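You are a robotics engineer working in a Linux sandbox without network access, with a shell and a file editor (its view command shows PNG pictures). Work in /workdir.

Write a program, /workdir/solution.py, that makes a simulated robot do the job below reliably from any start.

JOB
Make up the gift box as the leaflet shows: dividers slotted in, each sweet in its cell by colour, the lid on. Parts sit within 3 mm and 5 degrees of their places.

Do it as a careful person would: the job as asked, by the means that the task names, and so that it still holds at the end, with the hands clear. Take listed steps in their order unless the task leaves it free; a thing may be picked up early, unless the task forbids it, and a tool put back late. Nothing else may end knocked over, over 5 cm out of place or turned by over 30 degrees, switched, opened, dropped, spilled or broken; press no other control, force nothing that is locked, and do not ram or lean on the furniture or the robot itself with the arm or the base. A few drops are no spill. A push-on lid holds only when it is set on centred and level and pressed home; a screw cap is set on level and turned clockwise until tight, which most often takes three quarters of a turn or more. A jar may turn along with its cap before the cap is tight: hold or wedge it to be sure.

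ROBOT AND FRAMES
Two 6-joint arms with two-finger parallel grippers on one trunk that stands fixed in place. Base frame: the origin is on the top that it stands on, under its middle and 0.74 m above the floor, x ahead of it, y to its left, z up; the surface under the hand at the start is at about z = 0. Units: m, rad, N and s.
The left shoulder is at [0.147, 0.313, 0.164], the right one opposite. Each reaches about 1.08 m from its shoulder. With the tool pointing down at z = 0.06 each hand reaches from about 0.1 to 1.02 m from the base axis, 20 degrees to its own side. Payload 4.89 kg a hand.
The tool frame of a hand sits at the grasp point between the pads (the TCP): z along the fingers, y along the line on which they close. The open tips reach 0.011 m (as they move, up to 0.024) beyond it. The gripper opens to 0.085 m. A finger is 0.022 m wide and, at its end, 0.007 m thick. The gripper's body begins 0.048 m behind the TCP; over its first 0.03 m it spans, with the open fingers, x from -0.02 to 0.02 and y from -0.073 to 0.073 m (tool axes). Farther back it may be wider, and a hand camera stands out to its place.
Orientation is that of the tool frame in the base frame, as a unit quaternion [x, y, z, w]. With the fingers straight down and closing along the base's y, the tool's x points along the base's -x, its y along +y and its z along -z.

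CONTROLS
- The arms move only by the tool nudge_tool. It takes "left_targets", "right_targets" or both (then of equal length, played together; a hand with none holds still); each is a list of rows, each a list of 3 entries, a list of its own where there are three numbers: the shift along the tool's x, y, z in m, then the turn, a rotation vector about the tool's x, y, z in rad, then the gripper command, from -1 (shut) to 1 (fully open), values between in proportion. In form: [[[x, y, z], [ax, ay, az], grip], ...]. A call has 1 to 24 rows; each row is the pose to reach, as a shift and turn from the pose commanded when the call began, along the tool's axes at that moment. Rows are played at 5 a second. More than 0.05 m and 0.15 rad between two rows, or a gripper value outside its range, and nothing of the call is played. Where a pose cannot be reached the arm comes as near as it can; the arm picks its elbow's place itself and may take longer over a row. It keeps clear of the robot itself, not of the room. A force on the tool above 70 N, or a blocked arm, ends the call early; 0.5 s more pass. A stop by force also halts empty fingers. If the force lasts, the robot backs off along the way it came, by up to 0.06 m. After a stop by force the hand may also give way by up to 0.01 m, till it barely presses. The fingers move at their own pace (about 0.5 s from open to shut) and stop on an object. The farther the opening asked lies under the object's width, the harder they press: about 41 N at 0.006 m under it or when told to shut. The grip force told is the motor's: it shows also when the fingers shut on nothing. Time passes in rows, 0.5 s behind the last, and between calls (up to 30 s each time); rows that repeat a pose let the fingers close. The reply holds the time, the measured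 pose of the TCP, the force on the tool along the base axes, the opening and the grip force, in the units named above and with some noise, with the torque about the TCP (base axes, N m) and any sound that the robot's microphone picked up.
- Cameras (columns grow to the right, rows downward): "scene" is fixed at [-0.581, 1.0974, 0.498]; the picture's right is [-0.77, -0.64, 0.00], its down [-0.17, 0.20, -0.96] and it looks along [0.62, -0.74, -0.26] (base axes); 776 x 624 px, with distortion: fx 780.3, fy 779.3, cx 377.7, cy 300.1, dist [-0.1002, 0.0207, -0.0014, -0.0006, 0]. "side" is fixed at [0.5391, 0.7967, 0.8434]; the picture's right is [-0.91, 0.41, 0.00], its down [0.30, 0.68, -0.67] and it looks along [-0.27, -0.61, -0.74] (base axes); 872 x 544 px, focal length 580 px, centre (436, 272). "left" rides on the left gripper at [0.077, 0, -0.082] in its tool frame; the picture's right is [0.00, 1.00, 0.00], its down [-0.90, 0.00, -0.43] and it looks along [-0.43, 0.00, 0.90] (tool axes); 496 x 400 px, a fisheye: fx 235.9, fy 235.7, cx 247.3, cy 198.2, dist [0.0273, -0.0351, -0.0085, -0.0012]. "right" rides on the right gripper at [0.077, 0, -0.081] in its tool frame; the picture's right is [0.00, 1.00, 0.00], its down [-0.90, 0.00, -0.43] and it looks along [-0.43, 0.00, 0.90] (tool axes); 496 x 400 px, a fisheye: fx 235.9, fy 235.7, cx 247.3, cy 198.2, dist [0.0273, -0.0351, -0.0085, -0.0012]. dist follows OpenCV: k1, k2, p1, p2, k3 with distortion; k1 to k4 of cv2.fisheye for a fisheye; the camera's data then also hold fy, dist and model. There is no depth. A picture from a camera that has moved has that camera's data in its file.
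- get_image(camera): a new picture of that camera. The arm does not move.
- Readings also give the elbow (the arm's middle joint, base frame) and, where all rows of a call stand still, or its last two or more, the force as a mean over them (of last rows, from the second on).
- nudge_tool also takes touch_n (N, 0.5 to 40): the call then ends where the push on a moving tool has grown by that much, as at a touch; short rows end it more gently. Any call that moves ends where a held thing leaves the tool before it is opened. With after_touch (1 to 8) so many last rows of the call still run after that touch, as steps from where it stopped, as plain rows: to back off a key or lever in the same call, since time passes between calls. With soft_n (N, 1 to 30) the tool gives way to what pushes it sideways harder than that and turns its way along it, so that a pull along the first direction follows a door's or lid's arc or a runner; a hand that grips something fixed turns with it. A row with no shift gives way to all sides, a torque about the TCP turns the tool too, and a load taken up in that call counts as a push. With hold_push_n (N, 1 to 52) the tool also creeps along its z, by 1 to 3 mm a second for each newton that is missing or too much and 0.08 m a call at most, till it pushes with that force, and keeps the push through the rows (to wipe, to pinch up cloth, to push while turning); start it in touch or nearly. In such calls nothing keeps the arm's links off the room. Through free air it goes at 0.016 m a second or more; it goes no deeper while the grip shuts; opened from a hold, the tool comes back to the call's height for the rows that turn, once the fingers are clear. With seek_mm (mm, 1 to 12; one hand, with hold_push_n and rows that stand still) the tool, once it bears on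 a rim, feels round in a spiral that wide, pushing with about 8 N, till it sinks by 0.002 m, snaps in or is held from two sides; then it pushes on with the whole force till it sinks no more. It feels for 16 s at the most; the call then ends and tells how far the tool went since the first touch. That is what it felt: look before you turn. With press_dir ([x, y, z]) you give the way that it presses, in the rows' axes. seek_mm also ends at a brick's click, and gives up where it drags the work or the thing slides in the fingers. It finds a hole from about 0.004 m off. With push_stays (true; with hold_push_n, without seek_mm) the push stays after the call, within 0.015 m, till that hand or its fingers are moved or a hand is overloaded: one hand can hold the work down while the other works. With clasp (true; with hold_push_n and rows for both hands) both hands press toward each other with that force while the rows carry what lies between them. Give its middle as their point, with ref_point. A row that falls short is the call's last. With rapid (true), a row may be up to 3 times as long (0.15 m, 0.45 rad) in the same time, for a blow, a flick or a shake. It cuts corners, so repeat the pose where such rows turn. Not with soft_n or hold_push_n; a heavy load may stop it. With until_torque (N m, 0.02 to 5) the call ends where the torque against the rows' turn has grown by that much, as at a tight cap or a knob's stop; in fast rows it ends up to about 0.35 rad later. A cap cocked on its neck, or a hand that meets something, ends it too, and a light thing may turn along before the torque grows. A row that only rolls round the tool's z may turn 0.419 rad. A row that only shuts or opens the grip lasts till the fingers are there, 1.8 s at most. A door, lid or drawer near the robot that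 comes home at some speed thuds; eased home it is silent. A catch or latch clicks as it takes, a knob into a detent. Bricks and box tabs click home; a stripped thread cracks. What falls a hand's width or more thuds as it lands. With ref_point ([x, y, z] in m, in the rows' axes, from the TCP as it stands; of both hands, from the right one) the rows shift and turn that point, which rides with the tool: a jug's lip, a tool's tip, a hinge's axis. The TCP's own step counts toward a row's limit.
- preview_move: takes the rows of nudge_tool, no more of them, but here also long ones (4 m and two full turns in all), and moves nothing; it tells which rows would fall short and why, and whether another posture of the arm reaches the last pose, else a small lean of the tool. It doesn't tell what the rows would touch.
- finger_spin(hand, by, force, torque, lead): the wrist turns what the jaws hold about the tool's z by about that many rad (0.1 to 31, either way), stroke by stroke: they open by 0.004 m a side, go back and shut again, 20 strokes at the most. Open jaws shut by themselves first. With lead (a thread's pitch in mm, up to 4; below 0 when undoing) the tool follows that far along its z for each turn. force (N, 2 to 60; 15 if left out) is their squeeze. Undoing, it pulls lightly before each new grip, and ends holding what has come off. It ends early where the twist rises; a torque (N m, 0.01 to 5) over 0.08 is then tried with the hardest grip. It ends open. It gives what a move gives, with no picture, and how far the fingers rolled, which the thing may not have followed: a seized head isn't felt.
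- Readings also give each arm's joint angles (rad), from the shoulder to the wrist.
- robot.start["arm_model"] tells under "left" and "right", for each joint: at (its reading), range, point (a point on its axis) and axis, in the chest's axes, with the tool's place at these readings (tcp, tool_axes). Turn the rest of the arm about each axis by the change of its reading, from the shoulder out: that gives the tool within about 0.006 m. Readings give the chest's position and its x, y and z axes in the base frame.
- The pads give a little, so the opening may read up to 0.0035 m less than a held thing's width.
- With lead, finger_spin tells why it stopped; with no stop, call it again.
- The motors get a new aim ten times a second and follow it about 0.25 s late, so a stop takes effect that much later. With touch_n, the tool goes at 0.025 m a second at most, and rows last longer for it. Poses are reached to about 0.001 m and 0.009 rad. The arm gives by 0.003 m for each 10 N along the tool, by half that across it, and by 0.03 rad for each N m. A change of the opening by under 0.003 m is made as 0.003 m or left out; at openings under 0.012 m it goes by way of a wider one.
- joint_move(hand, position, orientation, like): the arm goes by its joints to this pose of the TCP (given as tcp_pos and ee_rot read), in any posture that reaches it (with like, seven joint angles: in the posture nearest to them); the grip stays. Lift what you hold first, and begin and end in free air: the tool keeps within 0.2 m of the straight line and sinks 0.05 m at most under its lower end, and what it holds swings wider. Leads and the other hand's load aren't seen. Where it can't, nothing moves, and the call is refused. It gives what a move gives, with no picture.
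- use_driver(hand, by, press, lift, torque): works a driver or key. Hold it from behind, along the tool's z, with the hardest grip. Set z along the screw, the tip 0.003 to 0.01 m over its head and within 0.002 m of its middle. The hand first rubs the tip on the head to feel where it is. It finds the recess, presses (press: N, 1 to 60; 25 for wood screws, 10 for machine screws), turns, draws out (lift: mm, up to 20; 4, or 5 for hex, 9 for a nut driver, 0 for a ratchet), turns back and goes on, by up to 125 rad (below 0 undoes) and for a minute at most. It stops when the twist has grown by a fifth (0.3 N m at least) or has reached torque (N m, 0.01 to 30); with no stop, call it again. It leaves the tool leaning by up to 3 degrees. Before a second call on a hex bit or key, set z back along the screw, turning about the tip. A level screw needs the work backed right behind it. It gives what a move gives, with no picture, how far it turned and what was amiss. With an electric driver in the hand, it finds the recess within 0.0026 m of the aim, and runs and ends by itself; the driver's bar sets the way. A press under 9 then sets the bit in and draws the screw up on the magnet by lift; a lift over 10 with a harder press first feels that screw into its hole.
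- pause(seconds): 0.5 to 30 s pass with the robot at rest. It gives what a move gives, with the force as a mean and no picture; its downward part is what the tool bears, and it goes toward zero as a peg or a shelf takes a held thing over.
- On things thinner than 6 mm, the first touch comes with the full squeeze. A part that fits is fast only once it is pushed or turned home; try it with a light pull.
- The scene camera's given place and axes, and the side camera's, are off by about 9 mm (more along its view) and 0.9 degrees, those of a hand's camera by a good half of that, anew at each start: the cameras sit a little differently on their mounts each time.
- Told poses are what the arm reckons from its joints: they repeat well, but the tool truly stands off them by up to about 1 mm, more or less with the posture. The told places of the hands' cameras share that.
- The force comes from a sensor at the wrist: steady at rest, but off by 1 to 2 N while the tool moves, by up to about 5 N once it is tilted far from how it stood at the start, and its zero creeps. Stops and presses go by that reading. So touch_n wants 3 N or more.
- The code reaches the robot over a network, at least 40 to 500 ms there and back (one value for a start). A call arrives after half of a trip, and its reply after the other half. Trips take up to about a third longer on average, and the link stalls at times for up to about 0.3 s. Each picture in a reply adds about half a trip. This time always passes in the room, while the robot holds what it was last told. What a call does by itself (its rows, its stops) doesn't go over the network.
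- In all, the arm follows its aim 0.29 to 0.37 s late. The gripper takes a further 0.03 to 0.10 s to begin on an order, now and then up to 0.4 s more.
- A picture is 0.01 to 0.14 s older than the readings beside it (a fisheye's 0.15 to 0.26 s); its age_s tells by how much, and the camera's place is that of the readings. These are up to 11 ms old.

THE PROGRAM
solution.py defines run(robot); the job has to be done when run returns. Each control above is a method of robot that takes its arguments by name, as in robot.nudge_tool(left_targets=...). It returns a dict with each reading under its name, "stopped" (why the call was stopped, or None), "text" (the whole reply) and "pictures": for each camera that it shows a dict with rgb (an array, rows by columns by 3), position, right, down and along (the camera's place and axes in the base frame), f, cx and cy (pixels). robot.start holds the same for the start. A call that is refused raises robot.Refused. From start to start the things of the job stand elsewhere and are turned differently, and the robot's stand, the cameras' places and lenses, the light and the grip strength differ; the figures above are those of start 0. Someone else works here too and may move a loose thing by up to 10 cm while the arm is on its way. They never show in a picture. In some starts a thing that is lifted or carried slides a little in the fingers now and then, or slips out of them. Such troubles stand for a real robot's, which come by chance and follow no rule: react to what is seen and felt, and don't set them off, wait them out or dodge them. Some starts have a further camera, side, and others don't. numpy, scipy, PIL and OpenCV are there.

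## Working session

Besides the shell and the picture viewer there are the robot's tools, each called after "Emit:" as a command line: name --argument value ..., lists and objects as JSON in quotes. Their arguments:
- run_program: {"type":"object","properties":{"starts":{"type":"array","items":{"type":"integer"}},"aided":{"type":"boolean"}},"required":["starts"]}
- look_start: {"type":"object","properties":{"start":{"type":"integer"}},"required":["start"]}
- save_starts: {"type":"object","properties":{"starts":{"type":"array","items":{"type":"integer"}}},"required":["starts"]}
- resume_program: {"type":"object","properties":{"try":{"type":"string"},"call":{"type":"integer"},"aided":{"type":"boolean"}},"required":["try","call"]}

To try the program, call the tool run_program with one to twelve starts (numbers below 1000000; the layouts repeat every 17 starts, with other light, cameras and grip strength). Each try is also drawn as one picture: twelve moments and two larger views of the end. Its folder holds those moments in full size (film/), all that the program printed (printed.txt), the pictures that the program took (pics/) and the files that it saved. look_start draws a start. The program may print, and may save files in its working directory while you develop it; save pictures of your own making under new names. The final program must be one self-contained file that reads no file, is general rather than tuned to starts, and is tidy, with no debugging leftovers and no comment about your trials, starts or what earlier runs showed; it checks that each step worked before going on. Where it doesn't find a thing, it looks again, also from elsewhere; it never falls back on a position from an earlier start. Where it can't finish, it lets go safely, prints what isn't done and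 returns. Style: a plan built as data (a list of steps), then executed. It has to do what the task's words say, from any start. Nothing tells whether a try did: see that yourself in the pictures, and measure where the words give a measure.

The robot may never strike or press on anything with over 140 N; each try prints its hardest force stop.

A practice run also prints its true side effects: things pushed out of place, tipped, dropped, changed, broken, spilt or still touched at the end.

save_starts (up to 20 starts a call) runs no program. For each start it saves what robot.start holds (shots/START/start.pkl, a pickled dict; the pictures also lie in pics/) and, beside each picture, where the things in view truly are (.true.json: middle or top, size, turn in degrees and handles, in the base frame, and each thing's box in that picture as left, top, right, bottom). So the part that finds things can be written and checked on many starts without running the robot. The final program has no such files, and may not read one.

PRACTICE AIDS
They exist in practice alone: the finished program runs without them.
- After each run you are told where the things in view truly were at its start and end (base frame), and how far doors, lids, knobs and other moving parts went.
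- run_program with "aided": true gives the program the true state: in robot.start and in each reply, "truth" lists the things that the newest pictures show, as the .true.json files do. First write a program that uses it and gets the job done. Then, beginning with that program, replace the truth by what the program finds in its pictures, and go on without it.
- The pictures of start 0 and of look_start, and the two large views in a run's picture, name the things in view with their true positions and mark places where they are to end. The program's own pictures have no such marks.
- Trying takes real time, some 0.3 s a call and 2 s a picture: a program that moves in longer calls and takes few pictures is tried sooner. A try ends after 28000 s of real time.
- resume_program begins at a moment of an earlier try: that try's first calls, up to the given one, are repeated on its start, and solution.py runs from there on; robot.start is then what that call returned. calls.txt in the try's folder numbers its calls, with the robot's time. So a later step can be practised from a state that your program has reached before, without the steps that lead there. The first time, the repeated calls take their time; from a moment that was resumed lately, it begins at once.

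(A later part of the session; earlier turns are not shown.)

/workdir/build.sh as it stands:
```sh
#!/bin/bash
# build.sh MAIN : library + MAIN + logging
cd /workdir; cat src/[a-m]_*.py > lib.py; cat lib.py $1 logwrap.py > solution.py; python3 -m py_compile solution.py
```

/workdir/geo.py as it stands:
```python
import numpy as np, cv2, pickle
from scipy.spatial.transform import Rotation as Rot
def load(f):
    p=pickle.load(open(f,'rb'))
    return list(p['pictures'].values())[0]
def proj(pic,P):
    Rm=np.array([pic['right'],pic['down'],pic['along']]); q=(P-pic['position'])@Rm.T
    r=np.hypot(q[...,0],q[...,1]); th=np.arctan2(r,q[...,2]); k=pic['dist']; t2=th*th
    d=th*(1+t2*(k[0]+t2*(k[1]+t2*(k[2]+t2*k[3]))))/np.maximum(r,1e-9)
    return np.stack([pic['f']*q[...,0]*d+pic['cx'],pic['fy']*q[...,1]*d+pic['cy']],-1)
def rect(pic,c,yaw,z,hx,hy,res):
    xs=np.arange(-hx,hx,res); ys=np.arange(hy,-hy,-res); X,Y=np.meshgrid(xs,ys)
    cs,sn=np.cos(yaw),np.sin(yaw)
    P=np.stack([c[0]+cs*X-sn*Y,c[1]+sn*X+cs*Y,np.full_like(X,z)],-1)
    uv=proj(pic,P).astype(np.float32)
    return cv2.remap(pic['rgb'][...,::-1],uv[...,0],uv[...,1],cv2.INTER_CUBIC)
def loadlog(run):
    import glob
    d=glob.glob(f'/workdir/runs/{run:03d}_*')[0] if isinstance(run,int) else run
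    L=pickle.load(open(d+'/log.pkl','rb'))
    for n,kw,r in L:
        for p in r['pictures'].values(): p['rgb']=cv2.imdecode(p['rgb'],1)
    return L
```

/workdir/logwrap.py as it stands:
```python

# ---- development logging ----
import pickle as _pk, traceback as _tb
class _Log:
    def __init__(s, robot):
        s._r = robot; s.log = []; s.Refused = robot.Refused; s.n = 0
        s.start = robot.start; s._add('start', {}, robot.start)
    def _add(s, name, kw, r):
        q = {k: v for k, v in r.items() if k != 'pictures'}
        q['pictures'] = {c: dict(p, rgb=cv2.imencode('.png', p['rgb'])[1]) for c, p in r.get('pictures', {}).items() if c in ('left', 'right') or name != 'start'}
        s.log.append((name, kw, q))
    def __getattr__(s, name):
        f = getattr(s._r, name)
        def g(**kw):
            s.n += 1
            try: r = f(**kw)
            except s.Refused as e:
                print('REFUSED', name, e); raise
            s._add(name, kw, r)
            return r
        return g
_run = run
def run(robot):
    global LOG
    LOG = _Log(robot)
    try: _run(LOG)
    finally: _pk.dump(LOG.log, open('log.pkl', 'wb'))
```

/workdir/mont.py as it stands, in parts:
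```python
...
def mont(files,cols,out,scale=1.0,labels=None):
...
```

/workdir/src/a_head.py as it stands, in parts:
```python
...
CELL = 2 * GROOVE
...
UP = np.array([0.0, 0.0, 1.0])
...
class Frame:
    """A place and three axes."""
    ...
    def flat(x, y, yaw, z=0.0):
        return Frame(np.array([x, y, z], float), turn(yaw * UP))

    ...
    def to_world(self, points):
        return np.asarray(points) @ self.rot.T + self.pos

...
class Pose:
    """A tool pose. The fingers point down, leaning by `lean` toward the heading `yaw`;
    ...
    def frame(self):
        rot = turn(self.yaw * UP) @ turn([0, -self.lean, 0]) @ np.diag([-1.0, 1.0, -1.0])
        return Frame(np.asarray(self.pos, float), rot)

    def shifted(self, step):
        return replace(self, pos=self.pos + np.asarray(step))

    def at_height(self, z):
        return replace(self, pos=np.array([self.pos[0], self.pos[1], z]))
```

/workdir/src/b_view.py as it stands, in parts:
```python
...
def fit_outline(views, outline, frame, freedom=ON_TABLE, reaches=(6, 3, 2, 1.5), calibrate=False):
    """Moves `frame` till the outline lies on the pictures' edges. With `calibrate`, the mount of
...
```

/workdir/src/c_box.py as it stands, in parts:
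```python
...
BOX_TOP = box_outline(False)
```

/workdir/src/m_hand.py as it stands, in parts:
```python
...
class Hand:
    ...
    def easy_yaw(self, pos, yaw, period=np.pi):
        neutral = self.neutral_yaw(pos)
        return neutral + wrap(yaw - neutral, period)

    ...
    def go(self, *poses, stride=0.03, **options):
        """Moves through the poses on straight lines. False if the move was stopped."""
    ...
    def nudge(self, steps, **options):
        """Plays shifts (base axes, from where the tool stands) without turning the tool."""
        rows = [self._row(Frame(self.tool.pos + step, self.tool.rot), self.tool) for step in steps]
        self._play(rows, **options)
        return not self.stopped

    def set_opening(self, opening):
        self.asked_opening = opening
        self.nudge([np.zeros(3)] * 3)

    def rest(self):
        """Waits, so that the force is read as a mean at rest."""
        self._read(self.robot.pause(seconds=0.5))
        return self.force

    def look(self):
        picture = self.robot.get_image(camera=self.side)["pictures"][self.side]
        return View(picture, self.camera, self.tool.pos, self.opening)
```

View /workdir/v/a.png

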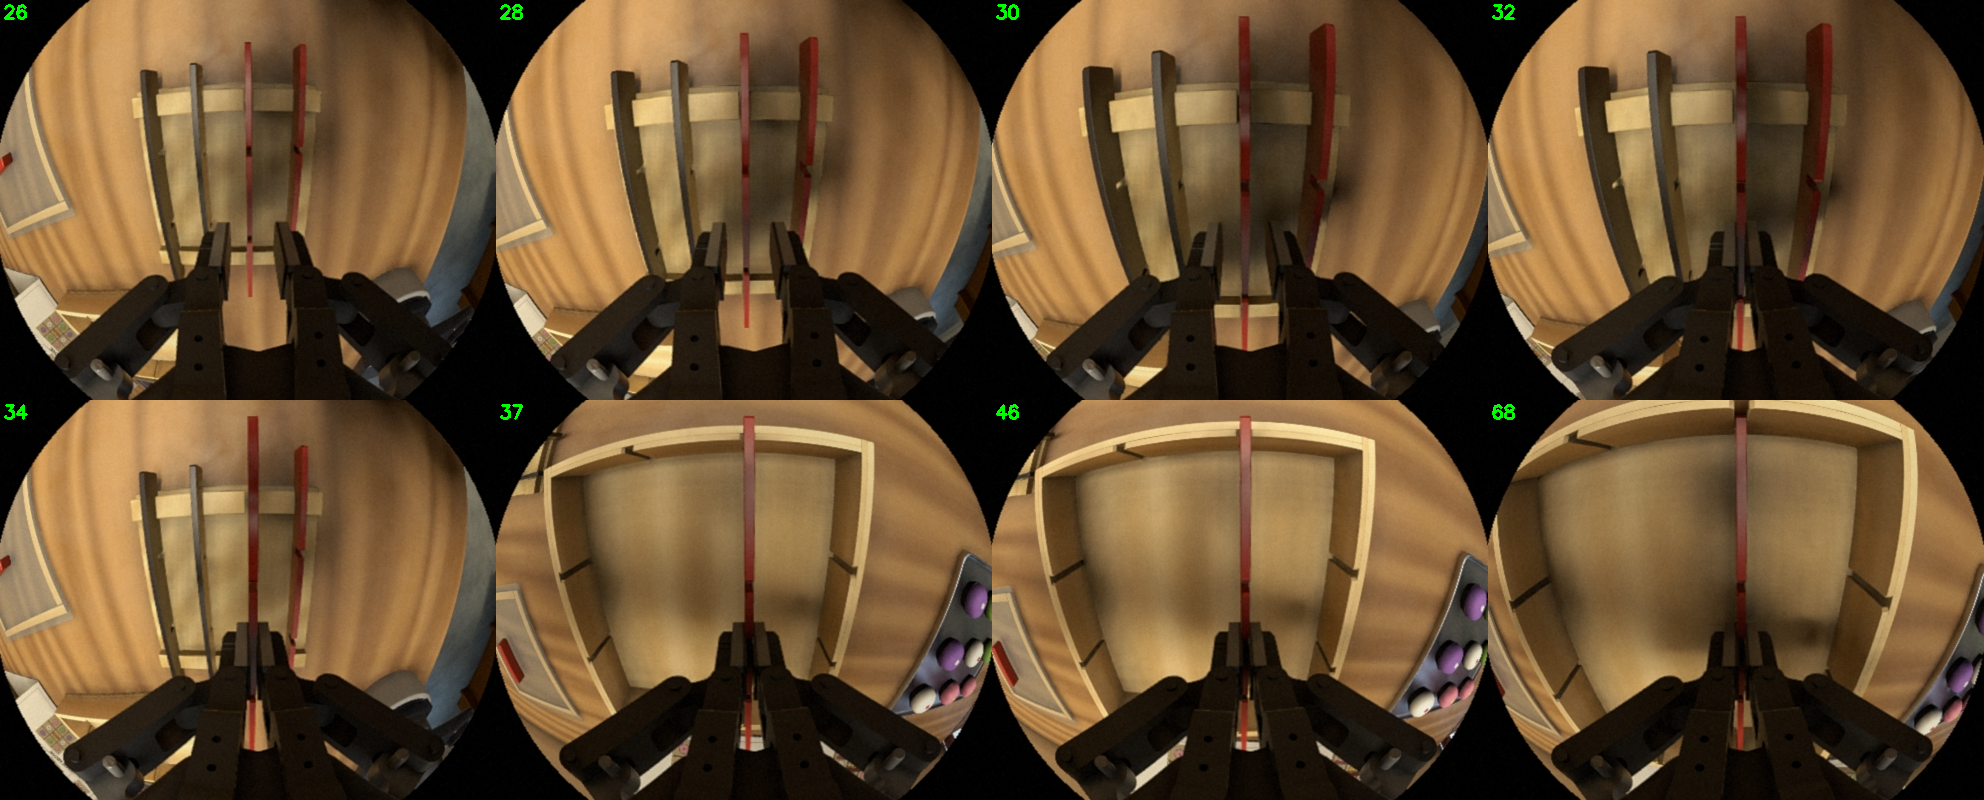

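View /workdir/v/b.png

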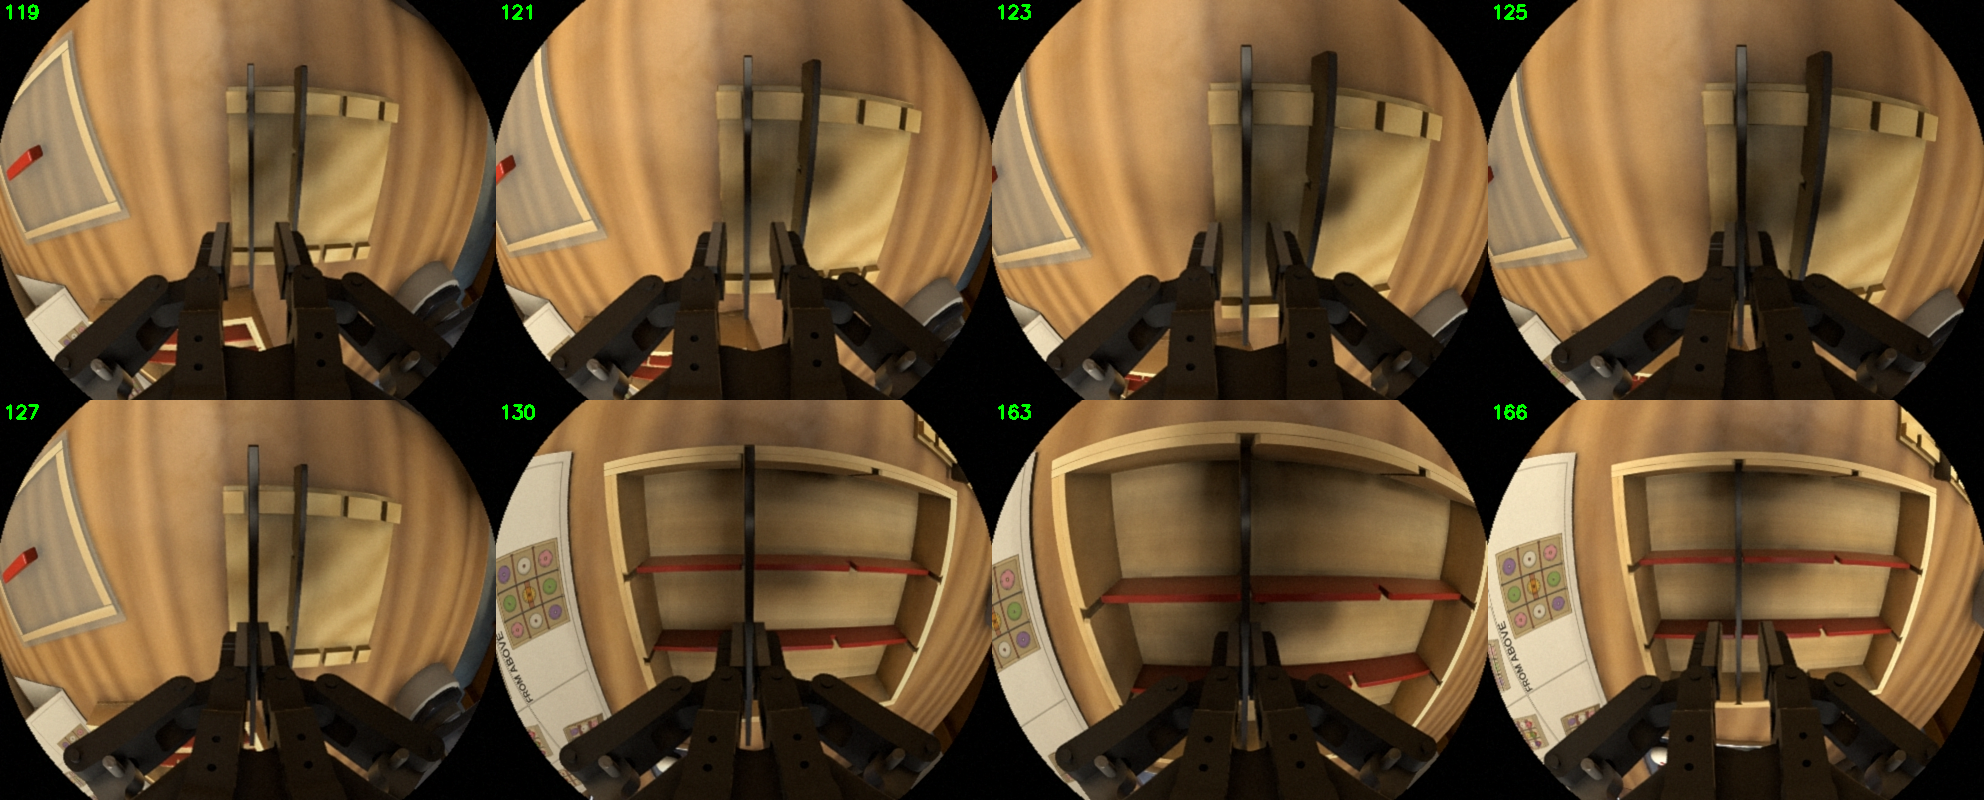

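```bash
cd /workdir && tail -3 runs/008_start0/calls.txt | cut -c1-200; cat > exp.py <<'E'

def resume(robot, n=0):
    if 'arm_model' in robot.start and 'left' in robot.start.get('pictures',{}) and 'right' in robot.start['pictures']: return
    print('start keys', list(robot.start))
    s = dict(robot.pause(seconds=0.5)); s['pictures'] = {}
    for c in ('left','right'): s['pictures'].update(robot.get_image(camera=c)['pictures'])
    s['arm_model'] = {'left': {'point': [[0.06,0.42,0]]}, 'right': {'point': [[0.06,-0.42,0]]}}
    robot.start = s

def run(robot):
    np.set_printoptions(precision=4,suppress=True,linewidth=200)
    resume(robot)
    R = Hand(robot,'right'); L = Hand(robot,'left')
    box=Frame.flat(0.346,0.047,np.radians(8.8))
    R.asked_opening=0.04
    R.go(R.pose.at_height(0.2)); R.go(Pose(np.array([0.42,-0.3,0.2]),0))
    H=L
    def st(tag): print(tag,H.tool.pos,round(H.pose.yaw,3),round(H.pose.lean,3),'F',H.force,'T',H.torque,H.opening,H.squeeze,H.stopped)
    y0=L.easy_yaw(box.pos,box.yaw,np.pi/2); vs=[]
    L.go(Pose(box.pos+0.3*UP,0))
    for dy,z,lean in [(0,0.2,-0.4),(-1,0.1,0),(0,0.1,0),(1,0.12,-0.3)]:
        L.go(Pose(box.pos+z*UP,y0+dy*np.pi/2,lean)); vs.append(L.look())
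    f=fit_outline(vs,BOX_TOP,box,reaches=(12,8,4,2.5,2,1.5),calibrate=True); L.camera.calibrated=True
    box=f.frame; print(f.frame.pos,f.frame.yaw,f.support,L.camera.mount.pos)
    for c,cell,zt in (((0.45,0.407),(-1,1),0.04),((0.376,0.48),(0,1),0.036),((0.303,0.332),(1,1),0.044)):
        c=np.array([*c,0]); yw=L.easy_yaw(c,0,np.pi/2)
        L.asked_opening=0.055
        L.go(L.pose.at_height(0.12),Pose(c+0.1*UP,yw)); L.look()
        L.go(Pose(c+zt*UP,yw),stride=0.01); st('at'); L.look()
        for o in (0.047,0.044,0.041,0.038,0.035):
            L.set_opening(o); L.rest(); st('close %g'%o)
            if L.squeeze>3: break
        L.look()
        L.go(L.pose.at_height(0.1),stride=0.01); L.rest(); st('lift'); L.look()
        p=box.to_world([cell[0]*CELL[0],cell[1]*CELL[1],0]); yw=L.easy_yaw(p,box.yaw+np.pi/2)
        L.go(Pose(p+0.1*UP,yw)); L.look(); L.go(Pose(p+0.06*UP,yw),stride=0.01); L.rest(); st('hover'); F0=L.force
        for k in range(1,16):
            L.go(Pose(p+(0.06-0.0015*k)*UP,yw)); L.rest(); st('down')
            if np.linalg.norm(L.force-F0)>3: break
        v=L.look(); f=fit_outline([v],BOX_TOP,box); print('box moved',f.frame.pos-box.pos,f.frame.yaw-box.yaw,f.support,f.count)
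        L.set_opening(0.044); st('open'); L.look()
        L.go(L.pose.at_height(0.12),stride=0.01); v=L.look(); f=fit_outline([v],BOX_TOP,box); print('box moved',f.frame.pos-box.pos,f.frame.yaw-box.yaw,f.support,f.count); box=f.frame
        print('target',box.to_world([cell[0]*CELL[0],cell[1]*CELL[1],0]))
    # side view of the fingers
    L.asked_opening=0.04
    L.go(Pose(np.array([0.36,0.12,0.25]),np.pi/2))
    R.go(Pose(np.array([0.36,-0.1,0.2]),np.pi/2,0)); R.go(Pose(np.array([0.36,0.0,0.16]),np.pi/2,0.9)); R.look(); st('left'); print(R.tool.pos)
    R.go(Pose(np.array([0.36,-0.1,0.2]),np.pi/2,0)); L.go(Pose(np.array([0.4,0.5,0.3]),0))
    H=R
    lid=np.array([0.48,-0.245,0]); yw=R.easy_yaw(lid,np.radians(9))
    R.go(Pose(lid+0.15*UP,yw)); R.look(); R.go(Pose(lid+0.08*UP,yw)); R.look()
    R.go(Pose(lid+0.05*UP,yw)); R.look()
    for k in range(1,20):
        R.go(Pose(lid+(0.05-0.001*k)*UP,yw)); st('down')
        if R.force[2]>3: break
    R.go(R.pose.shifted(0.003*UP)); R.set_opening(0); st('grip'); R.look(); z0=R.tool.pos[2]
    R.go(R.pose.at_height(0.12),stride=0.01); R.rest(); st('lift'); R.look()
    L.go(Pose(np.array([0.4,0.1,0.12]),-np.pi/2,0)); L.go(Pose(np.array([0.45,-0.02,0.1]),-np.pi/2,1.0)); L.look(); L.go(Pose(np.array([0.4,0.1,0.12]),-np.pi/2,0)); L.go(Pose(np.array([0.4,0.5,0.3]),0))
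    yw=R.easy_yaw(box.pos,box.yaw)
    R.go(Pose(np.array([0.35,-0.245,0.12]),yw),Pose(box.pos+0.12*UP,yw)); R.look()
    R.go(Pose(box.pos+(z0+0.052)*UP,yw),stride=0.01); R.look(); R.rest(); F0=R.force
    for k in range(1,30):
        R.nudge([-0.001*UP]*3); st('down')
        if R.force[2]-F0[2]>12: break
    R.look(); R.set_opening(0.04); R.go(R.pose.at_height(0.15)); R.look()
E
./build.sh exp.py
```

```text
217 300.9 s nudge_tool
218 303.0 s nudge_tool
219 303.2 s get_image
```

Emit:
resume_program --try "008_start0" --call 218 --aided true

```text
start 0: the program ran to its end; ended at 585 s after 192 calls; force stops 0; side effects: none; picture: runs/009_start0/film.png
truly, at the start (base frame, m): wooden gift box middle [0.345, 0.048, 0.023], turned 8.0 degrees; long divider middle [0.138, -0.176, 0.02], turned -95.0 degrees; short divider middle [0.206, -0.181, 0.02], turned -95.0 degrees; long divider middle [0.172, -0.178, 0.02], turned -95.0 degrees; short divider middle [0.24, -0.184, 0.02], turned -95.0 degrees; pink mochi sweet middle [0.45, 0.407, 0.02], turned -90.0 degrees; green mochi sweet middle [0.376, 0.48, 0.02], turned -53.0 degrees; purple mochi sweet middle [0.303, 0.332, 0.02], turned -16.0 degrees; white mochi sweet middle [0.376, 0.406, 0.02], turned 21.0 degrees; yellow mochi sweet middle [0.302, 0.48, 0.02], turned 58.0 degrees; white mochi sweet middle [0.451, 0.333, 0.02], turned 95.0 degrees; purple mochi sweet middle [0.377, 0.332, 0.02], turned 132.0 degrees; green mochi sweet middle [0.302, 0.406, 0.02], turned 169.0 degrees; pink mochi sweet middle [0.45, 0.481, 0.02], turned -154.0 degrees; clear lid middle [0.48, -0.245, 0.016], turned 9.0 degrees; gift box leaflet middle [0.625, 0.159, 0.133], turned -89.0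 degrees
truly, at the end (base frame, m): wooden gift box middle [0.304, 0.04, 0.023], turned 12.0 degrees; long divider middle [0.311, 0.01, 0.018], turned -168.0 degrees; short divider middle [0.27, 0.033, 0.018], turned -78.0 degrees; long divider middle [0.298, 0.071, 0.018], turned -168.0 degrees; short divider middle [0.339, 0.047, 0.018], turned -78.0 degrees; pink mochi sweet middle [0.213, 0.078, 0.022], turned -169.0 degrees; green mochi sweet middle [0.296, 0.095, 0.026], turned -72.0 degrees; purple mochi sweet middle [0.303, 0.303, 0.023], turned 8.0 degrees; white mochi sweet middle [0.376, 0.406, 0.02], turned 21.0 degrees; yellow mochi sweet middle [0.302, 0.48, 0.02], turned 58.0 degrees; white mochi sweet middle [0.451, 0.333, 0.02], turned 95.0 degrees; purple mochi sweet middle [0.377, 0.332, 0.02], turned 132.0 degrees; green mochi sweet middle [0.302, 0.406, 0.02], turned 169.0 degrees; pink mochi sweet middle [0.45, 0.481, 0.02], turned -154.0 degrees; clear lid middle [0.345, 0.043, 0.061], turned 7.0 degrees; gift box leaflet middle [0.625, 0.159, 0.133], turned -89.0 degrees
T [-0.06  0.04  0.01] 0.04 0.0 None
down [ 0.4806 -0.2442  0.0427] 0.154 0.0 F [1.2 0.7 0.2] T [-0.07  0.15  0.02] 0.04 0.1 None
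down [ 0.4802 -0.2457  0.0415] 0.162 0.0 F [1.  1.1 0.2] T [-0.13  0.14  0.01] 0.04 0.0 None
down [ 0.4796 -0.2448  0.0416] 0.154 0.0 F [0.8 0.4 0.1] T [-0.02  0.09 -0.01] 0.04 0.3 None
down [ 0.4802 -0.2457  0.0395] 0.154 0.0 F [ 0.   0.3 -0.1] T [ 0.   -0.05 -0.01] 0.04 0.0 None
down [ 0.4796 -0.2449  0.0395] 0.162 0.0 F [ 0.7 -0.3 -0.3] T [ 0.08  0.08 -0.01] 0.04 0.0 None
down [ 0.4803 -0.2444  0.0375] 0.154 0.0 F [1.  0.3 0.1] T [-0.02  0.12  0.01] 0.04 0.1 None
down [ 0.4803 -0.2456  0.0375] 0.162 0.0 F [ 0.8  0.1 -0.2] T [-0.01  0.06  0.  ] 0.04 0.0 None
down [ 0.4797 -0.2449  0.0355] 0.154 0.0 F [ 0.4  0.5 -0.3] T [-0.05  0.02  0.02] 0.04 0.0 None
down [ 0.4797 -0.2449  0.0356] 0.154 0.0 F [ 0.5  0.6 -0.3] T [-0.05  0.04  0.02] 0.04 0.1 None
down [ 0.481  -0.2448  0.0332] 0.162 0.0 F [0.7 0.  0.4] T [0.   0.07 0.  ] 0.04 0.1 None
down [ 0.4797 -0.2448  0.0334] 0.154 0.0 F [0.3 0.5 0.2] T [-0.06  0.02 -0.01] 0.04 0.2 None
down [ 0.4794 -0.2448  0.0324] 0.154 0.0 F [0.3 0.7 0.3] T [-0.1   0.03  0.01] 0.04 0.1 None
down [ 0.4801 -0.2453  0.0316] 0.162 0.0 F [0.2 0.8 2.6] T [-0.12  0.1  -0.01] 0.04 0.1 None
grip [ 0.48   -0.2455  0.0337] 0.162 0.002 F [1.7 1.2 2.3] T [-0.12  0.37 -0.02] 0.0139 40.7 None
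lift [ 0.4796 -0.2451  0.1197] 0.162 0.0 F [ 1.   1.  -2.3] T [-0.13  0.1   0.  ] 0.0139 40.2 None
down [0.3457 0.0433 0.0844] 0.13 0.0 F [ 0.9  1.  -2.1] T [-0.11  0.09  0.02] 0.0139 40.5 None
down [0.3456 0.0433 0.0829] 0.13 0.0 F [ 1.   0.7 -2.2] T [-0.07  0.12  0.02] 0.0139 41.2 None
down [0.3456 0.0432 0.0823] 0.13 0.0 F [ 1.2  0.7 -1.6] T [-0.06  0.15  0.01] 0.0139 40.3 None
down [0.3456 0.0431 0.0812] 0.13 0.0 F [ 1.   0.6 -1.5] T [-0.05  0.12  0.01] 0.0139 40.7 None
down [0.3456 0.0429 0.08  ] 0.13 0.0 F [ 1.  -0.4 -2.2] T [0.1  0.13 0.01] 0.0139 40.7 None
down [0.3456 0.043  0.0795] 0.128 0.002 F [ 1.1  0.2 -1.2] T [ 0.09  0.04 -0.03] 0.0139 40.9 None
down [0.3457 0.0431 0.0795] 0.13 0.004 F [1.2 0.6 1.1] T [ 0.23 -0.04  0.04] 0.0139 40.7 None
down [0.3458 0.0431 0.0795] 0.13 0.004 F [1.  0.8 5.3] T [-0.26  0.08  0.09] 0.0139 41.5 None
down [0.3457 0.043  0.0795] 0.13 0.006 F [1.3 0.5 6.3] T [ 0.27 -0.07 -0.04] 0.0139 41.1 None
down [0.3457 0.0432 0.0796] 0.13 0.006 F [-1.1 -1.9  9.7] T [ 0.29 -0.06 -0.05] 0.0139 40.8 None
down [0.3457 0.0433 0.0796] 0.13 0.008 F [ 0.7  0.6 11.3] T [ 0.2  -0.07 -0.03] 0.0139 41.4 None
```

```bash
cd /workdir && head -120 runs/009_start0/printed.txt | cut -c1-150; cat > pics.py <<'E'
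import sys
from geo import *; from mont import mont
def pics(run):
    L=loadlog(run); return [(i,list(r['pictures'].values())[0]['rgb'][...,::-1].copy()) for i,(n,kw,r) in enumerate(L) if n=='get_image']
if __name__=='__main__':
    run=int(sys.argv[1]) if sys.argv[1].isdigit() else sys.argv[1]
    P=pics(run); print([i for i,_ in P])
    sel=eval('P['+sys.argv[2]+']') if ':' in sys.argv[2] else [p for p in P if p[0] in eval('['+sys.argv[2]+']')]
    mont([p[1] for p in sel],int(sys.argv[3]) if len(sys.argv)>3 else 4,sys.argv[5] if len(sys.argv)>5 else 'v/a.png',float(sys.argv[4]) if len(sys.argv)>4 else 1,[p[0] for p in sel])
E
python3 pics.py 9 6:22 4 0.9
```

```text
start keys ['stopped', 'text', 'time_s', 'left_tcp_pos', 'left_ee_rot', 'left_wrist_force', 'left_torque', 'left_width', 'left_grip_force', 'left_join
[0.3463 0.048  0.    ] 0.15799613826245312 1.0 [ 0.0777  0.002  -0.0807]
at [0.4502 0.4066 0.0399] 0.002 0.004 F [-0.6 -0.5  1.1] T [ 0.1  -0.07 -0.01] 0.0552 0.0 None
close 0.047 [0.4502 0.4066 0.04  ] 0.002 -0.004 F [ 0.  -0.5  1. ] T [0.11 0.01 0.  ] 0.0471 0.1 None
close 0.044 [0.4502 0.4066 0.04  ] 0.002 -0.004 F [ 0.  -0.7  0.6] T [ 0.14  0.   -0.01] 0.0443 0.0 None
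close 0.041 [0.4502 0.4067 0.04  ] 0.002 -0.004 F [-0.2 -0.5  0.6] T [ 0.1  -0.02 -0.01] 0.0412 0.0 None
close 0.038 [0.4501 0.4066 0.0401] 0.002 0.004 F [0.3 0.2 0.9] T [ 0.    0.03 -0.02] 0.0397 4.8 None
lift [0.45   0.4069 0.0997] 0.002 -0.004 F [-0.1  0.  -0.1] T [ 0.02 -0.01 -0.03] 0.0397 5.1 None
hover [0.2685 0.0983 0.0601] -1.412 0.002 F [0.4 0.2 0.5] T [-0.01  0.08  0.  ] 0.0397 4.6 None
down [0.267  0.0984 0.0589] -1.412 -0.002 F [0.5 0.4 0.7] T [-0.03  0.08  0.  ] 0.0397 5.6 None
down [0.2674 0.0977 0.0569] -1.412 0.002 F [-0.2  1.2  0.7] T [-0.15 -0.03 -0.01] 0.0397 4.2 None
down [0.2669 0.0984 0.0558] -1.412 0.002 F [ 1.  -0.2  1.1] T [0.02 0.04 0.01] 0.0397 5.1 None
down [0.2681 0.0984 0.0532] -1.412 -0.006 F [0.3 0.1 0.7] T [0.   0.05 0.  ] 0.0397 5.0 None
down [0.2673 0.0977 0.0528] -1.412 0.002 F [0.3 0.  0.2] T [ 0.02  0.05 -0.01] 0.0397 5.1 None
down [0.2672 0.0979 0.0509] -1.412 0.008 F [0.  0.3 0.6] T [-0.02  0.01 -0.01] 0.0397 4.6 None
down [0.2675 0.0993 0.0495] -1.412 -0.006 F [0.4 0.3 0.3] T [-0.02  0.05  0.  ] 0.0397 4.7 None
down [0.2673 0.0978 0.0483] -1.421 0.002 F [ 1.2 -0.4  0.6] T [0.03 0.06 0.01] 0.0397 5.0 None
down [0.2678 0.0982 0.0462] -1.412 -0.006 F [0.4 0.4 1.1] T [-0.04  0.05 -0.01] 0.0397 4.9 None
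down [0.2672 0.0976 0.0452] -1.412 0.002 F [0.8 0.5 0.8] T [-0.03  0.11 -0.02] 0.0397 4.6 None
down [0.2674 0.0992 0.0429] -1.412 0.007 F [0.5 0.  0.4] T [ 0.    0.08 -0.01] 0.0397 5.0 None
down [0.2675 0.0976 0.0427] -1.412 -0.006 F [0.1 0.4 0.7] T [-0.03  0.03 -0.01] 0.0397 5.1 None
down [0.2675 0.0972 0.042 ] -1.412 0.003 F [0.2 0.8 3.8] T [-0.04  0.14 -0.01] 0.0397 5.5 None
box moved [ 0.0022 -0.0005  0.    ] -0.005188509769027044 0.8795180722891566 73
open [0.2675 0.0983 0.0417] -1.414 0.007 F [ 0.1 -1.   4.8] T [ 0.03  0.15 -0.06] 0.0415 0.0 None
box moved [ 0.0003 -0.0082  0.    ] 0.000641006788515669 0.4892086330935252 68
target [0.2677 0.0899 0.    ]
at [0.3757 0.4792 0.0361] 0.0 0.006 F [0.6 0.6 1. ] T [-0.05  0.09  0.  ] 0.0549 0.1 None
close 0.047 [0.3758 0.4793 0.0362] 0.0 0.0 F [0.5 0.5 1.1] T [-0.04  0.08  0.  ] 0.0468 0.1 None
close 0.044 [0.3759 0.4793 0.0362] 0.0 0.0 F [0.6 0.1 1.1] T [ 0.01  0.09 -0.01] 0.0437 0.0 None
close 0.041 [0.3758 0.4793 0.0362] 0.0 0.0 F [0.7 0.4 1. ] T [-0.02  0.11 -0.01] 0.0409 0.0 None
close 0.038 [0.3759 0.4793 0.0363] -0.0 0.0 F [0.6 0.4 1.5] T [-0.03  0.09  0.  ] 0.0397 5.3 None
lift [0.3757 0.4794 0.1003] -0.0 -0.004 F [ 0.5 -0.3  0.1] T [ 0.07  0.06 -0.02] 0.0397 4.6 None
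hover [0.3371 0.1009 0.0612] -1.415 0.002 F [-0.3 -0.3  4. ] T [ 0.06  0.   -0.01] 0.0391 3.5 None
down [0.3367 0.1009 0.0589] -1.415 0.002 F [-0.1 -0.1  1.3] T [ 0.03  0.03 -0.01] 0.0397 3.8 None
down [0.3366 0.1004 0.0581] -1.415 0.002 F [-0.6 -0.2  4.3] T [0.04 0.05 0.  ] 0.0397 3.6 None
down [0.3373 0.1015 0.0553] -1.407 0.001 F [-0.7  0.4  4.1] T [-0.03  0.04  0.01] 0.0397 4.8 None
down [0.3368 0.1006 0.0546] -1.414 -0.006 F [-0.6  0.4  5.1] T [ 0.   -0.04  0.  ] 0.0397 4.8 None
down [0.3365 0.1012 0.0523] -1.415 0.002 F [-2.7 -0.5  6.3] T [-0.03  0.03 -0.01] 0.04 5.2 None
box moved [-0.0028  0.001   0.    ] -0.006599566038431398 0.13725490196078433 14
open [0.3364 0.1012 0.0523] -1.412 0.002 F [-0.5  0.5  1.5] T [-0.05  0.    0.  ] 0.0443 0.2 None
box moved [-0.0008  0.0015  0.    ] -0.001194447355788747 0.12878787878787878 17
target [0.3361 0.1025 0.    ]
at [0.3028 0.332  0.0439] -0.002 -0.0 F [0.6 0.5 1.5] T [-0.05  0.09  0.  ] 0.0552 0.1 None
close 0.047 [0.3028 0.332  0.0439] -0.002 -0.0 F [0.7 0.5 1.5] T [-0.04  0.09  0.  ] 0.0471 0.2 None
close 0.044 [0.3028 0.332  0.0438] -0.002 -0.0 F [0.6 0.5 1.7] T [-0.04  0.08  0.  ] 0.0443 0.1 None
close 0.041 [0.3028 0.332  0.0438] -0.002 -0.0 F [0.9 0.4 1.4] T [-0.03  0.13  0.  ] 0.0412 0.1 None
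close 0.038 [0.3028 0.332  0.0438] -0.002 -0.0 F [0.8 0.7 1.8] T [-0.06  0.1  -0.01] 0.0384 0.7 None
close 0.035 [0.3028 0.332  0.0439] -0.002 -0.0 F [0.7 0.5 1.8] T [-0.04  0.1  -0.01] 0.0384 17.7 None
lift [0.3031 0.3326 0.0993] -0.002 -0.0 F [-0.4  0.2  0.4] T [ 0.   -0.06 -0.02] 0.0363 0.1 None
hover [0.4084 0.114  0.0669] -1.412 0.003 F [ 4.9  3.6 17.7] T [-0.02 -0.33  0.08] 0.036 4.1 None
down [0.4034 0.1126 0.0541] -1.424 0.003 F [3.8 0.9 6.6] T [-0.09  0.04  0.03] 0.0381 2.6 None
box moved [-0.0038  0.0011  0.    ] -0.027681388881703684 0.19607843137254902 20
open [0.4039 0.1127 0.0547] -1.424 0.003 F [0.4 0.4 0.6] T [-0.02  0.07 -0.01] 0.0443 0.0 None
box moved [-0.0009  0.0019  0.    ] -0.027428319029029147 0.14814814814814814 20
target [0.4063 0.1137 0.    ]
left [0.3604 0.1193 0.2502] 1.576 0.0 F [ 0.2 -0.3 -0.1] T [ 0.08  0.02 -0.01] 0.0403 0.0 None
[0.3601 0.0003 0.1602]
down [ 0.4796 -0.2449  0.0488] 0.154 0.0 F [ 0.8  0.2 -0.2] T [0.   0.09 0.01] 0.04 0.0 None
down [ 0.4802 -0.2457  0.0478] 0.162 0.0 F [0.9 0.6 0.2] T [-0.08  0.11  0.  ] 0.04 0.1 None
down [ 0.4804 -0.2442  0.0478] 0.154 0.0 F [0.6 0.5 0.3] T [-0.07  0.07  0.  ] 0.04 0.0 None
down [ 0.4795 -0.2449  0.0457] 0.154 0.0 F [0.9 0.4 0.1] T [-0.05  0.1   0.  ] 0.04 0.0 None
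down [ 0.4803 -0.2456  0.0445] 0.162 0.0 F [ 0.4  0.  -0.2] T [0.01 0.05 0.  ] 0.04 0.0 None
down [ 0.4796 -0.245   0.0447] 0.154 0.0 F [0.5 0.5 0. ] T [-0.06  0.04  0.01] 0.04 0.0 None
down [ 0.4806 -0.2442  0.0427] 0.154 0.0 F [1.2 0.7 0.2] T [-0.07  0.15  0.02] 0.04 0.1 None
down [ 0.4802 -0.2457  0.0415] 0.162 0.0 F [1.  1.1 0.2] T [-0.13  0.14  0.01] 0.04 0.0 None
down [ 0.4796 -0.2448  0.0416] 0.154 0.0 F [0.8 0.4 0.1] T [-0.02  0.09 -0.01] 0.04 0.3 None
down [ 0.4802 -0.2457  0.0395] 0.154 0.0 F [ 0.   0.3 -0.1] T [ 0.   -0.05 -0.01] 0.04 0.0 None
down [ 0.4796 -0.2449  0.0395] 0.162 0.0 F [ 0.7 -0.3 -0.3] T [ 0.08  0.08 -0.01] 0.04 0.0 None
down [ 0.4803 -0.2444  0.0375] 0.154 0.0 F [1.  0.3 0.1] T [-0.02  0.12  0.01] 0.04 0.1 None
down [ 0.4803 -0.2456  0.0375] 0.162 0.0 F [ 0.8  0.1 -0.2] T [-0.01  0.06  0.  ] 0.04 0.0 None
down [ 0.4797 -0.2449  0.0355] 0.154 0.0 F [ 0.4  0.5 -0.3] T [-0.05  0.02  0.02] 0.04 0.0 None
down [ 0.4797 -0.2449  0.0356] 0.154 0.0 F [ 0.5  0.6 -0.3] T [-0.05  0.04  0.02] 0.04 0.1 None
down [ 0.481  -0.2448  0.0332] 0.162 0.0 F [0.7 0.  0.4] T [0.   0.07 0.  ] 0.04 0.1 None
down [ 0.4797 -0.2448  0.0334] 0.154 0.0 F [0.3 0.5 0.2] T [-0.06  0.02 -0.01] 0.04 0.2 None
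down [ 0.4794 -0.2448  0.0324] 0.154 0.0 F [0.3 0.7 0.3] T [-0.1   0.03  0.01] 0.04 0.1 None
down [ 0.4801 -0.2453  0.0316] 0.162 0.0 F [0.2 0.8 2.6] T [-0.12  0.1  -0.01] 0.04 0.1 None
grip [ 0.48   -0.2455  0.0337] 0.162 0.002 F [1.7 1.2 2.3] T [-0.12  0.37 -0.02] 0.0139 40.7 None
lift [ 0.4796 -0.2451  0.1197] 0.162 0.0 F [ 1.   1.  -2.3] T [-0.13  0.1   0.  ] 0.0139 40.2 None
down [0.3457 0.0433 0.0844] 0.13 0.0 F [ 0.9  1.  -2.1] T [-0.11  0.09  0.02] 0.0139 40.5 None
down [0.3456 0.0433 0.0829] 0.13 0.0 F [ 1.   0.7 -2.2] T [-0.07  0.12  0.02] 0.0139 41.2 None
down [0.3456 0.0432 0.0823] 0.13 0.0 F [ 1.2  0.7 -1.6] T [-0.06  0.15  0.01] 0.0139 40.3 None
down [0.3456 0.0431 0.0812] 0.13 0.0 F [ 1.   0.6 -1.5] T [-0.05  0.12  0.01] 0.0139 40.7 None
down [0.3456 0.0429 0.08  ] 0.13 0.0 F [ 1.  -0.4 -2.2] T [0.1  0.13 0.01] 0.0139 40.7 None
down [0.3456 0.043  0.0795] 0.128 0.002 F [ 1.1  0.2 -1.2] T [ 0.09  0.04 -0.03] 0.0139 40.9 None
down [0.3457 0.0431 0.0795] 0.13 0.004 F [1.2 0.6 1.1] T [ 0.23 -0.04  0.04] 0.0139 40.7 None
down [0.3458 0.0431 0.0795] 0.13 0.004 F [1.  0.8 5.3] T [-0.26  0.08  0.09] 0.0139 41.5 None
down [0.3457 0.043  0.0795] 0.13 0.006 F [1.3 0.5 6.3] T [ 0.27 -0.07 -0.04] 0.0139 41.1 None
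down [0.3457 0.0432 0.0796] 0.13 0.006 F [-1.1 -1.9  9.7] T [ 0.29 -0.06 -0.05] 0.0139 40.8 None
down [0.3457 0.0433 0.0796] 0.13 0.008 F [ 0.7  0.6 11.3] T [ 0.2  -0.07 -0.03] 0.0139 41.4 None
[2, 3, 8, 10, 12, 14, 16, 18, 27, 30, 32, 61, 63, 65, 67, 69, 78, 81, 83, 96, 98, 100, 102, 104, 115, 118, 120, 125, 127, 129, 134, 138, 140, 142, 164, 167, 170, 174, 176, 189, 192]
```

View /workdir/v/a.png

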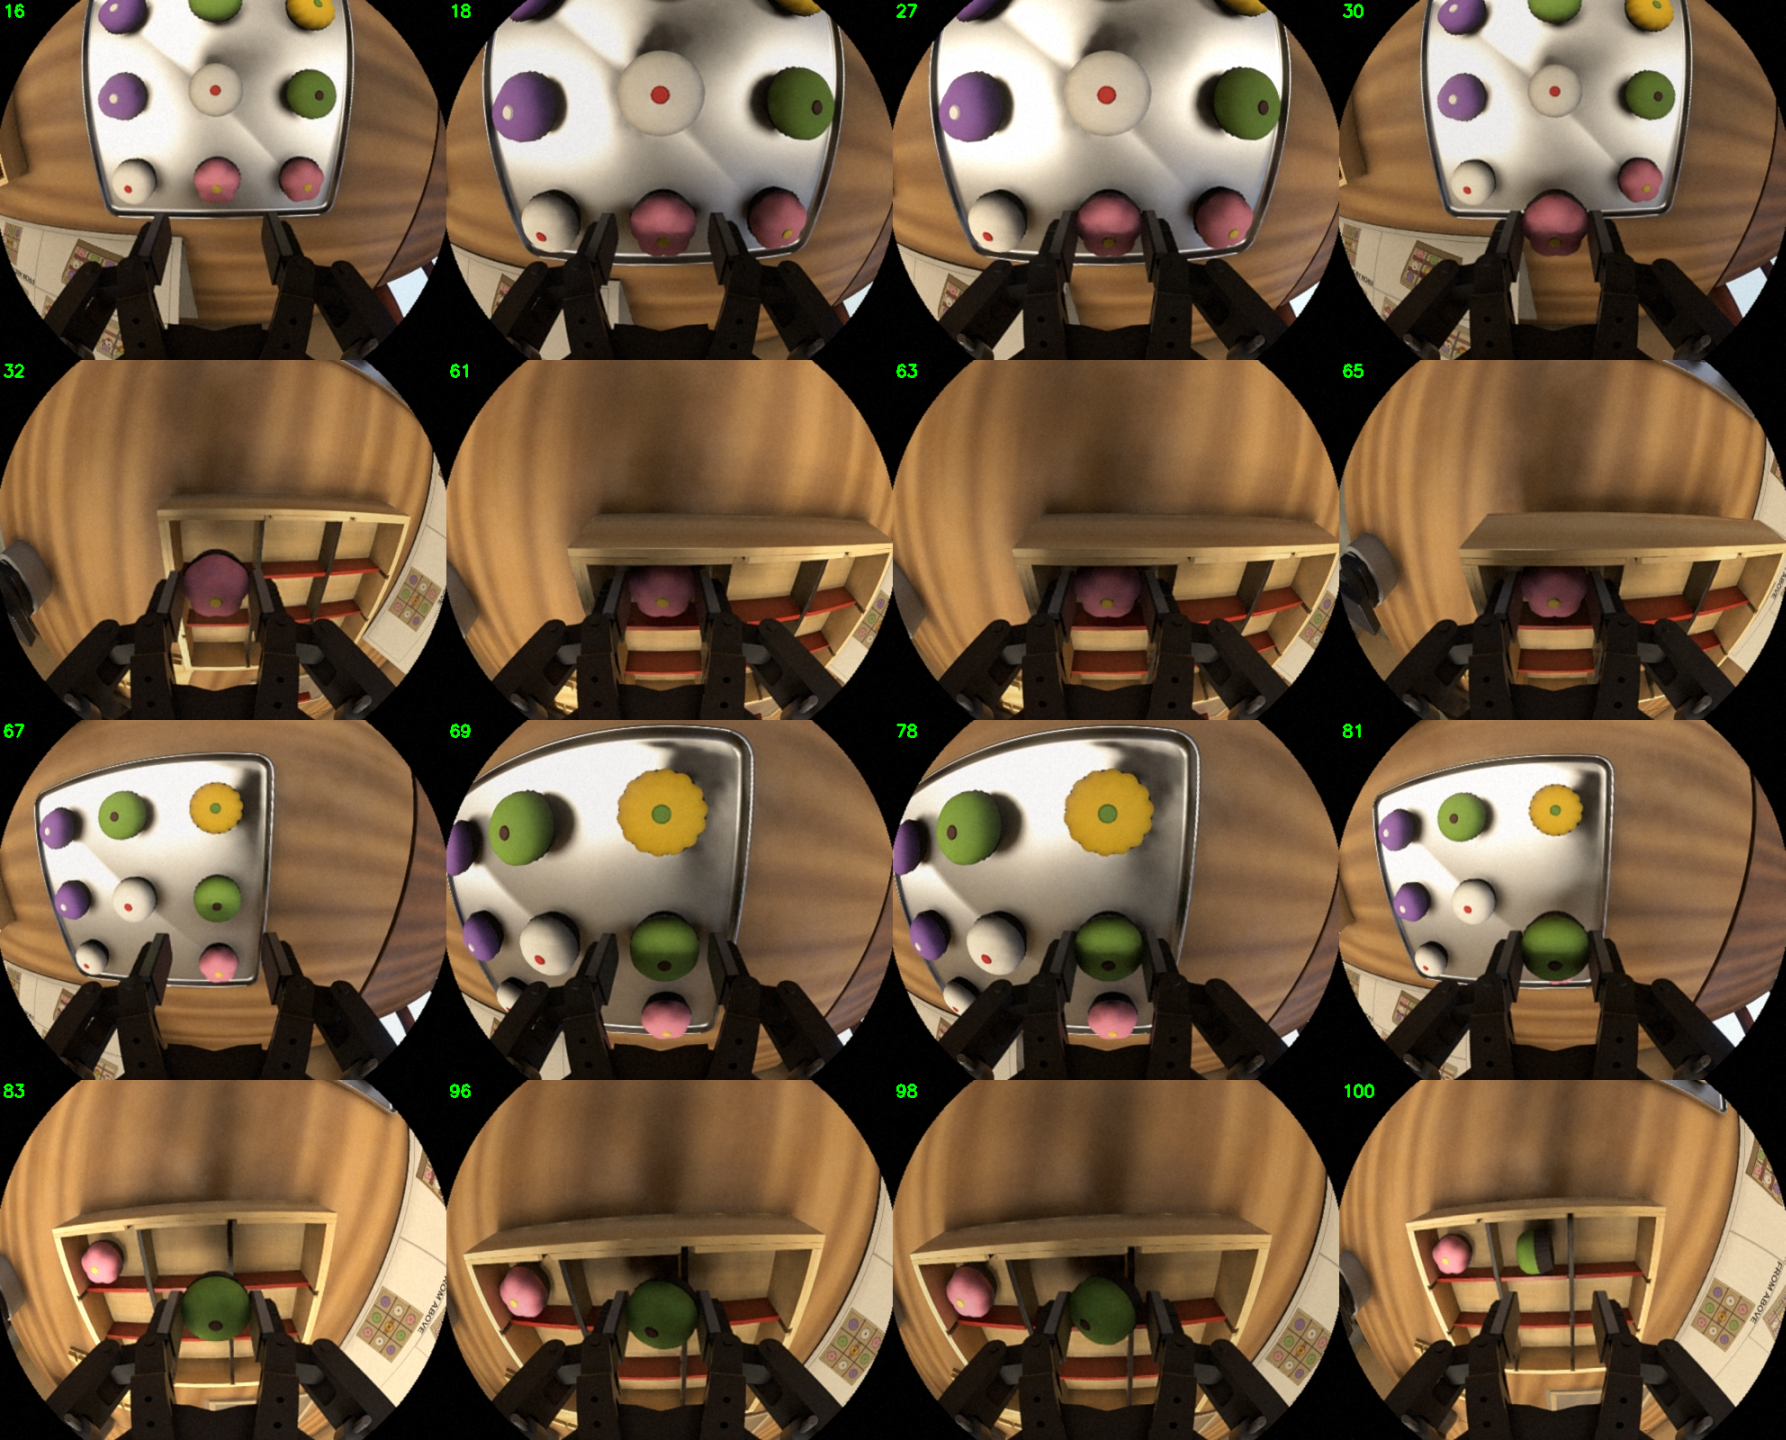

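```bash
cd /workdir && python3 pics.py 9 104,115,118,134,138,140,142,164,167,170,174,176 4 1
```

```text
[2, 3, 8, 10, 12, 14, 16, 18, 27, 30, 32, 61, 63, 65, 67, 69, 78, 81, 83, 96, 98, 100, 102, 104, 115, 118, 120, 125, 127, 129, 134, 138, 140, 142, 164, 167, 170, 174, 176, 189, 192]
```

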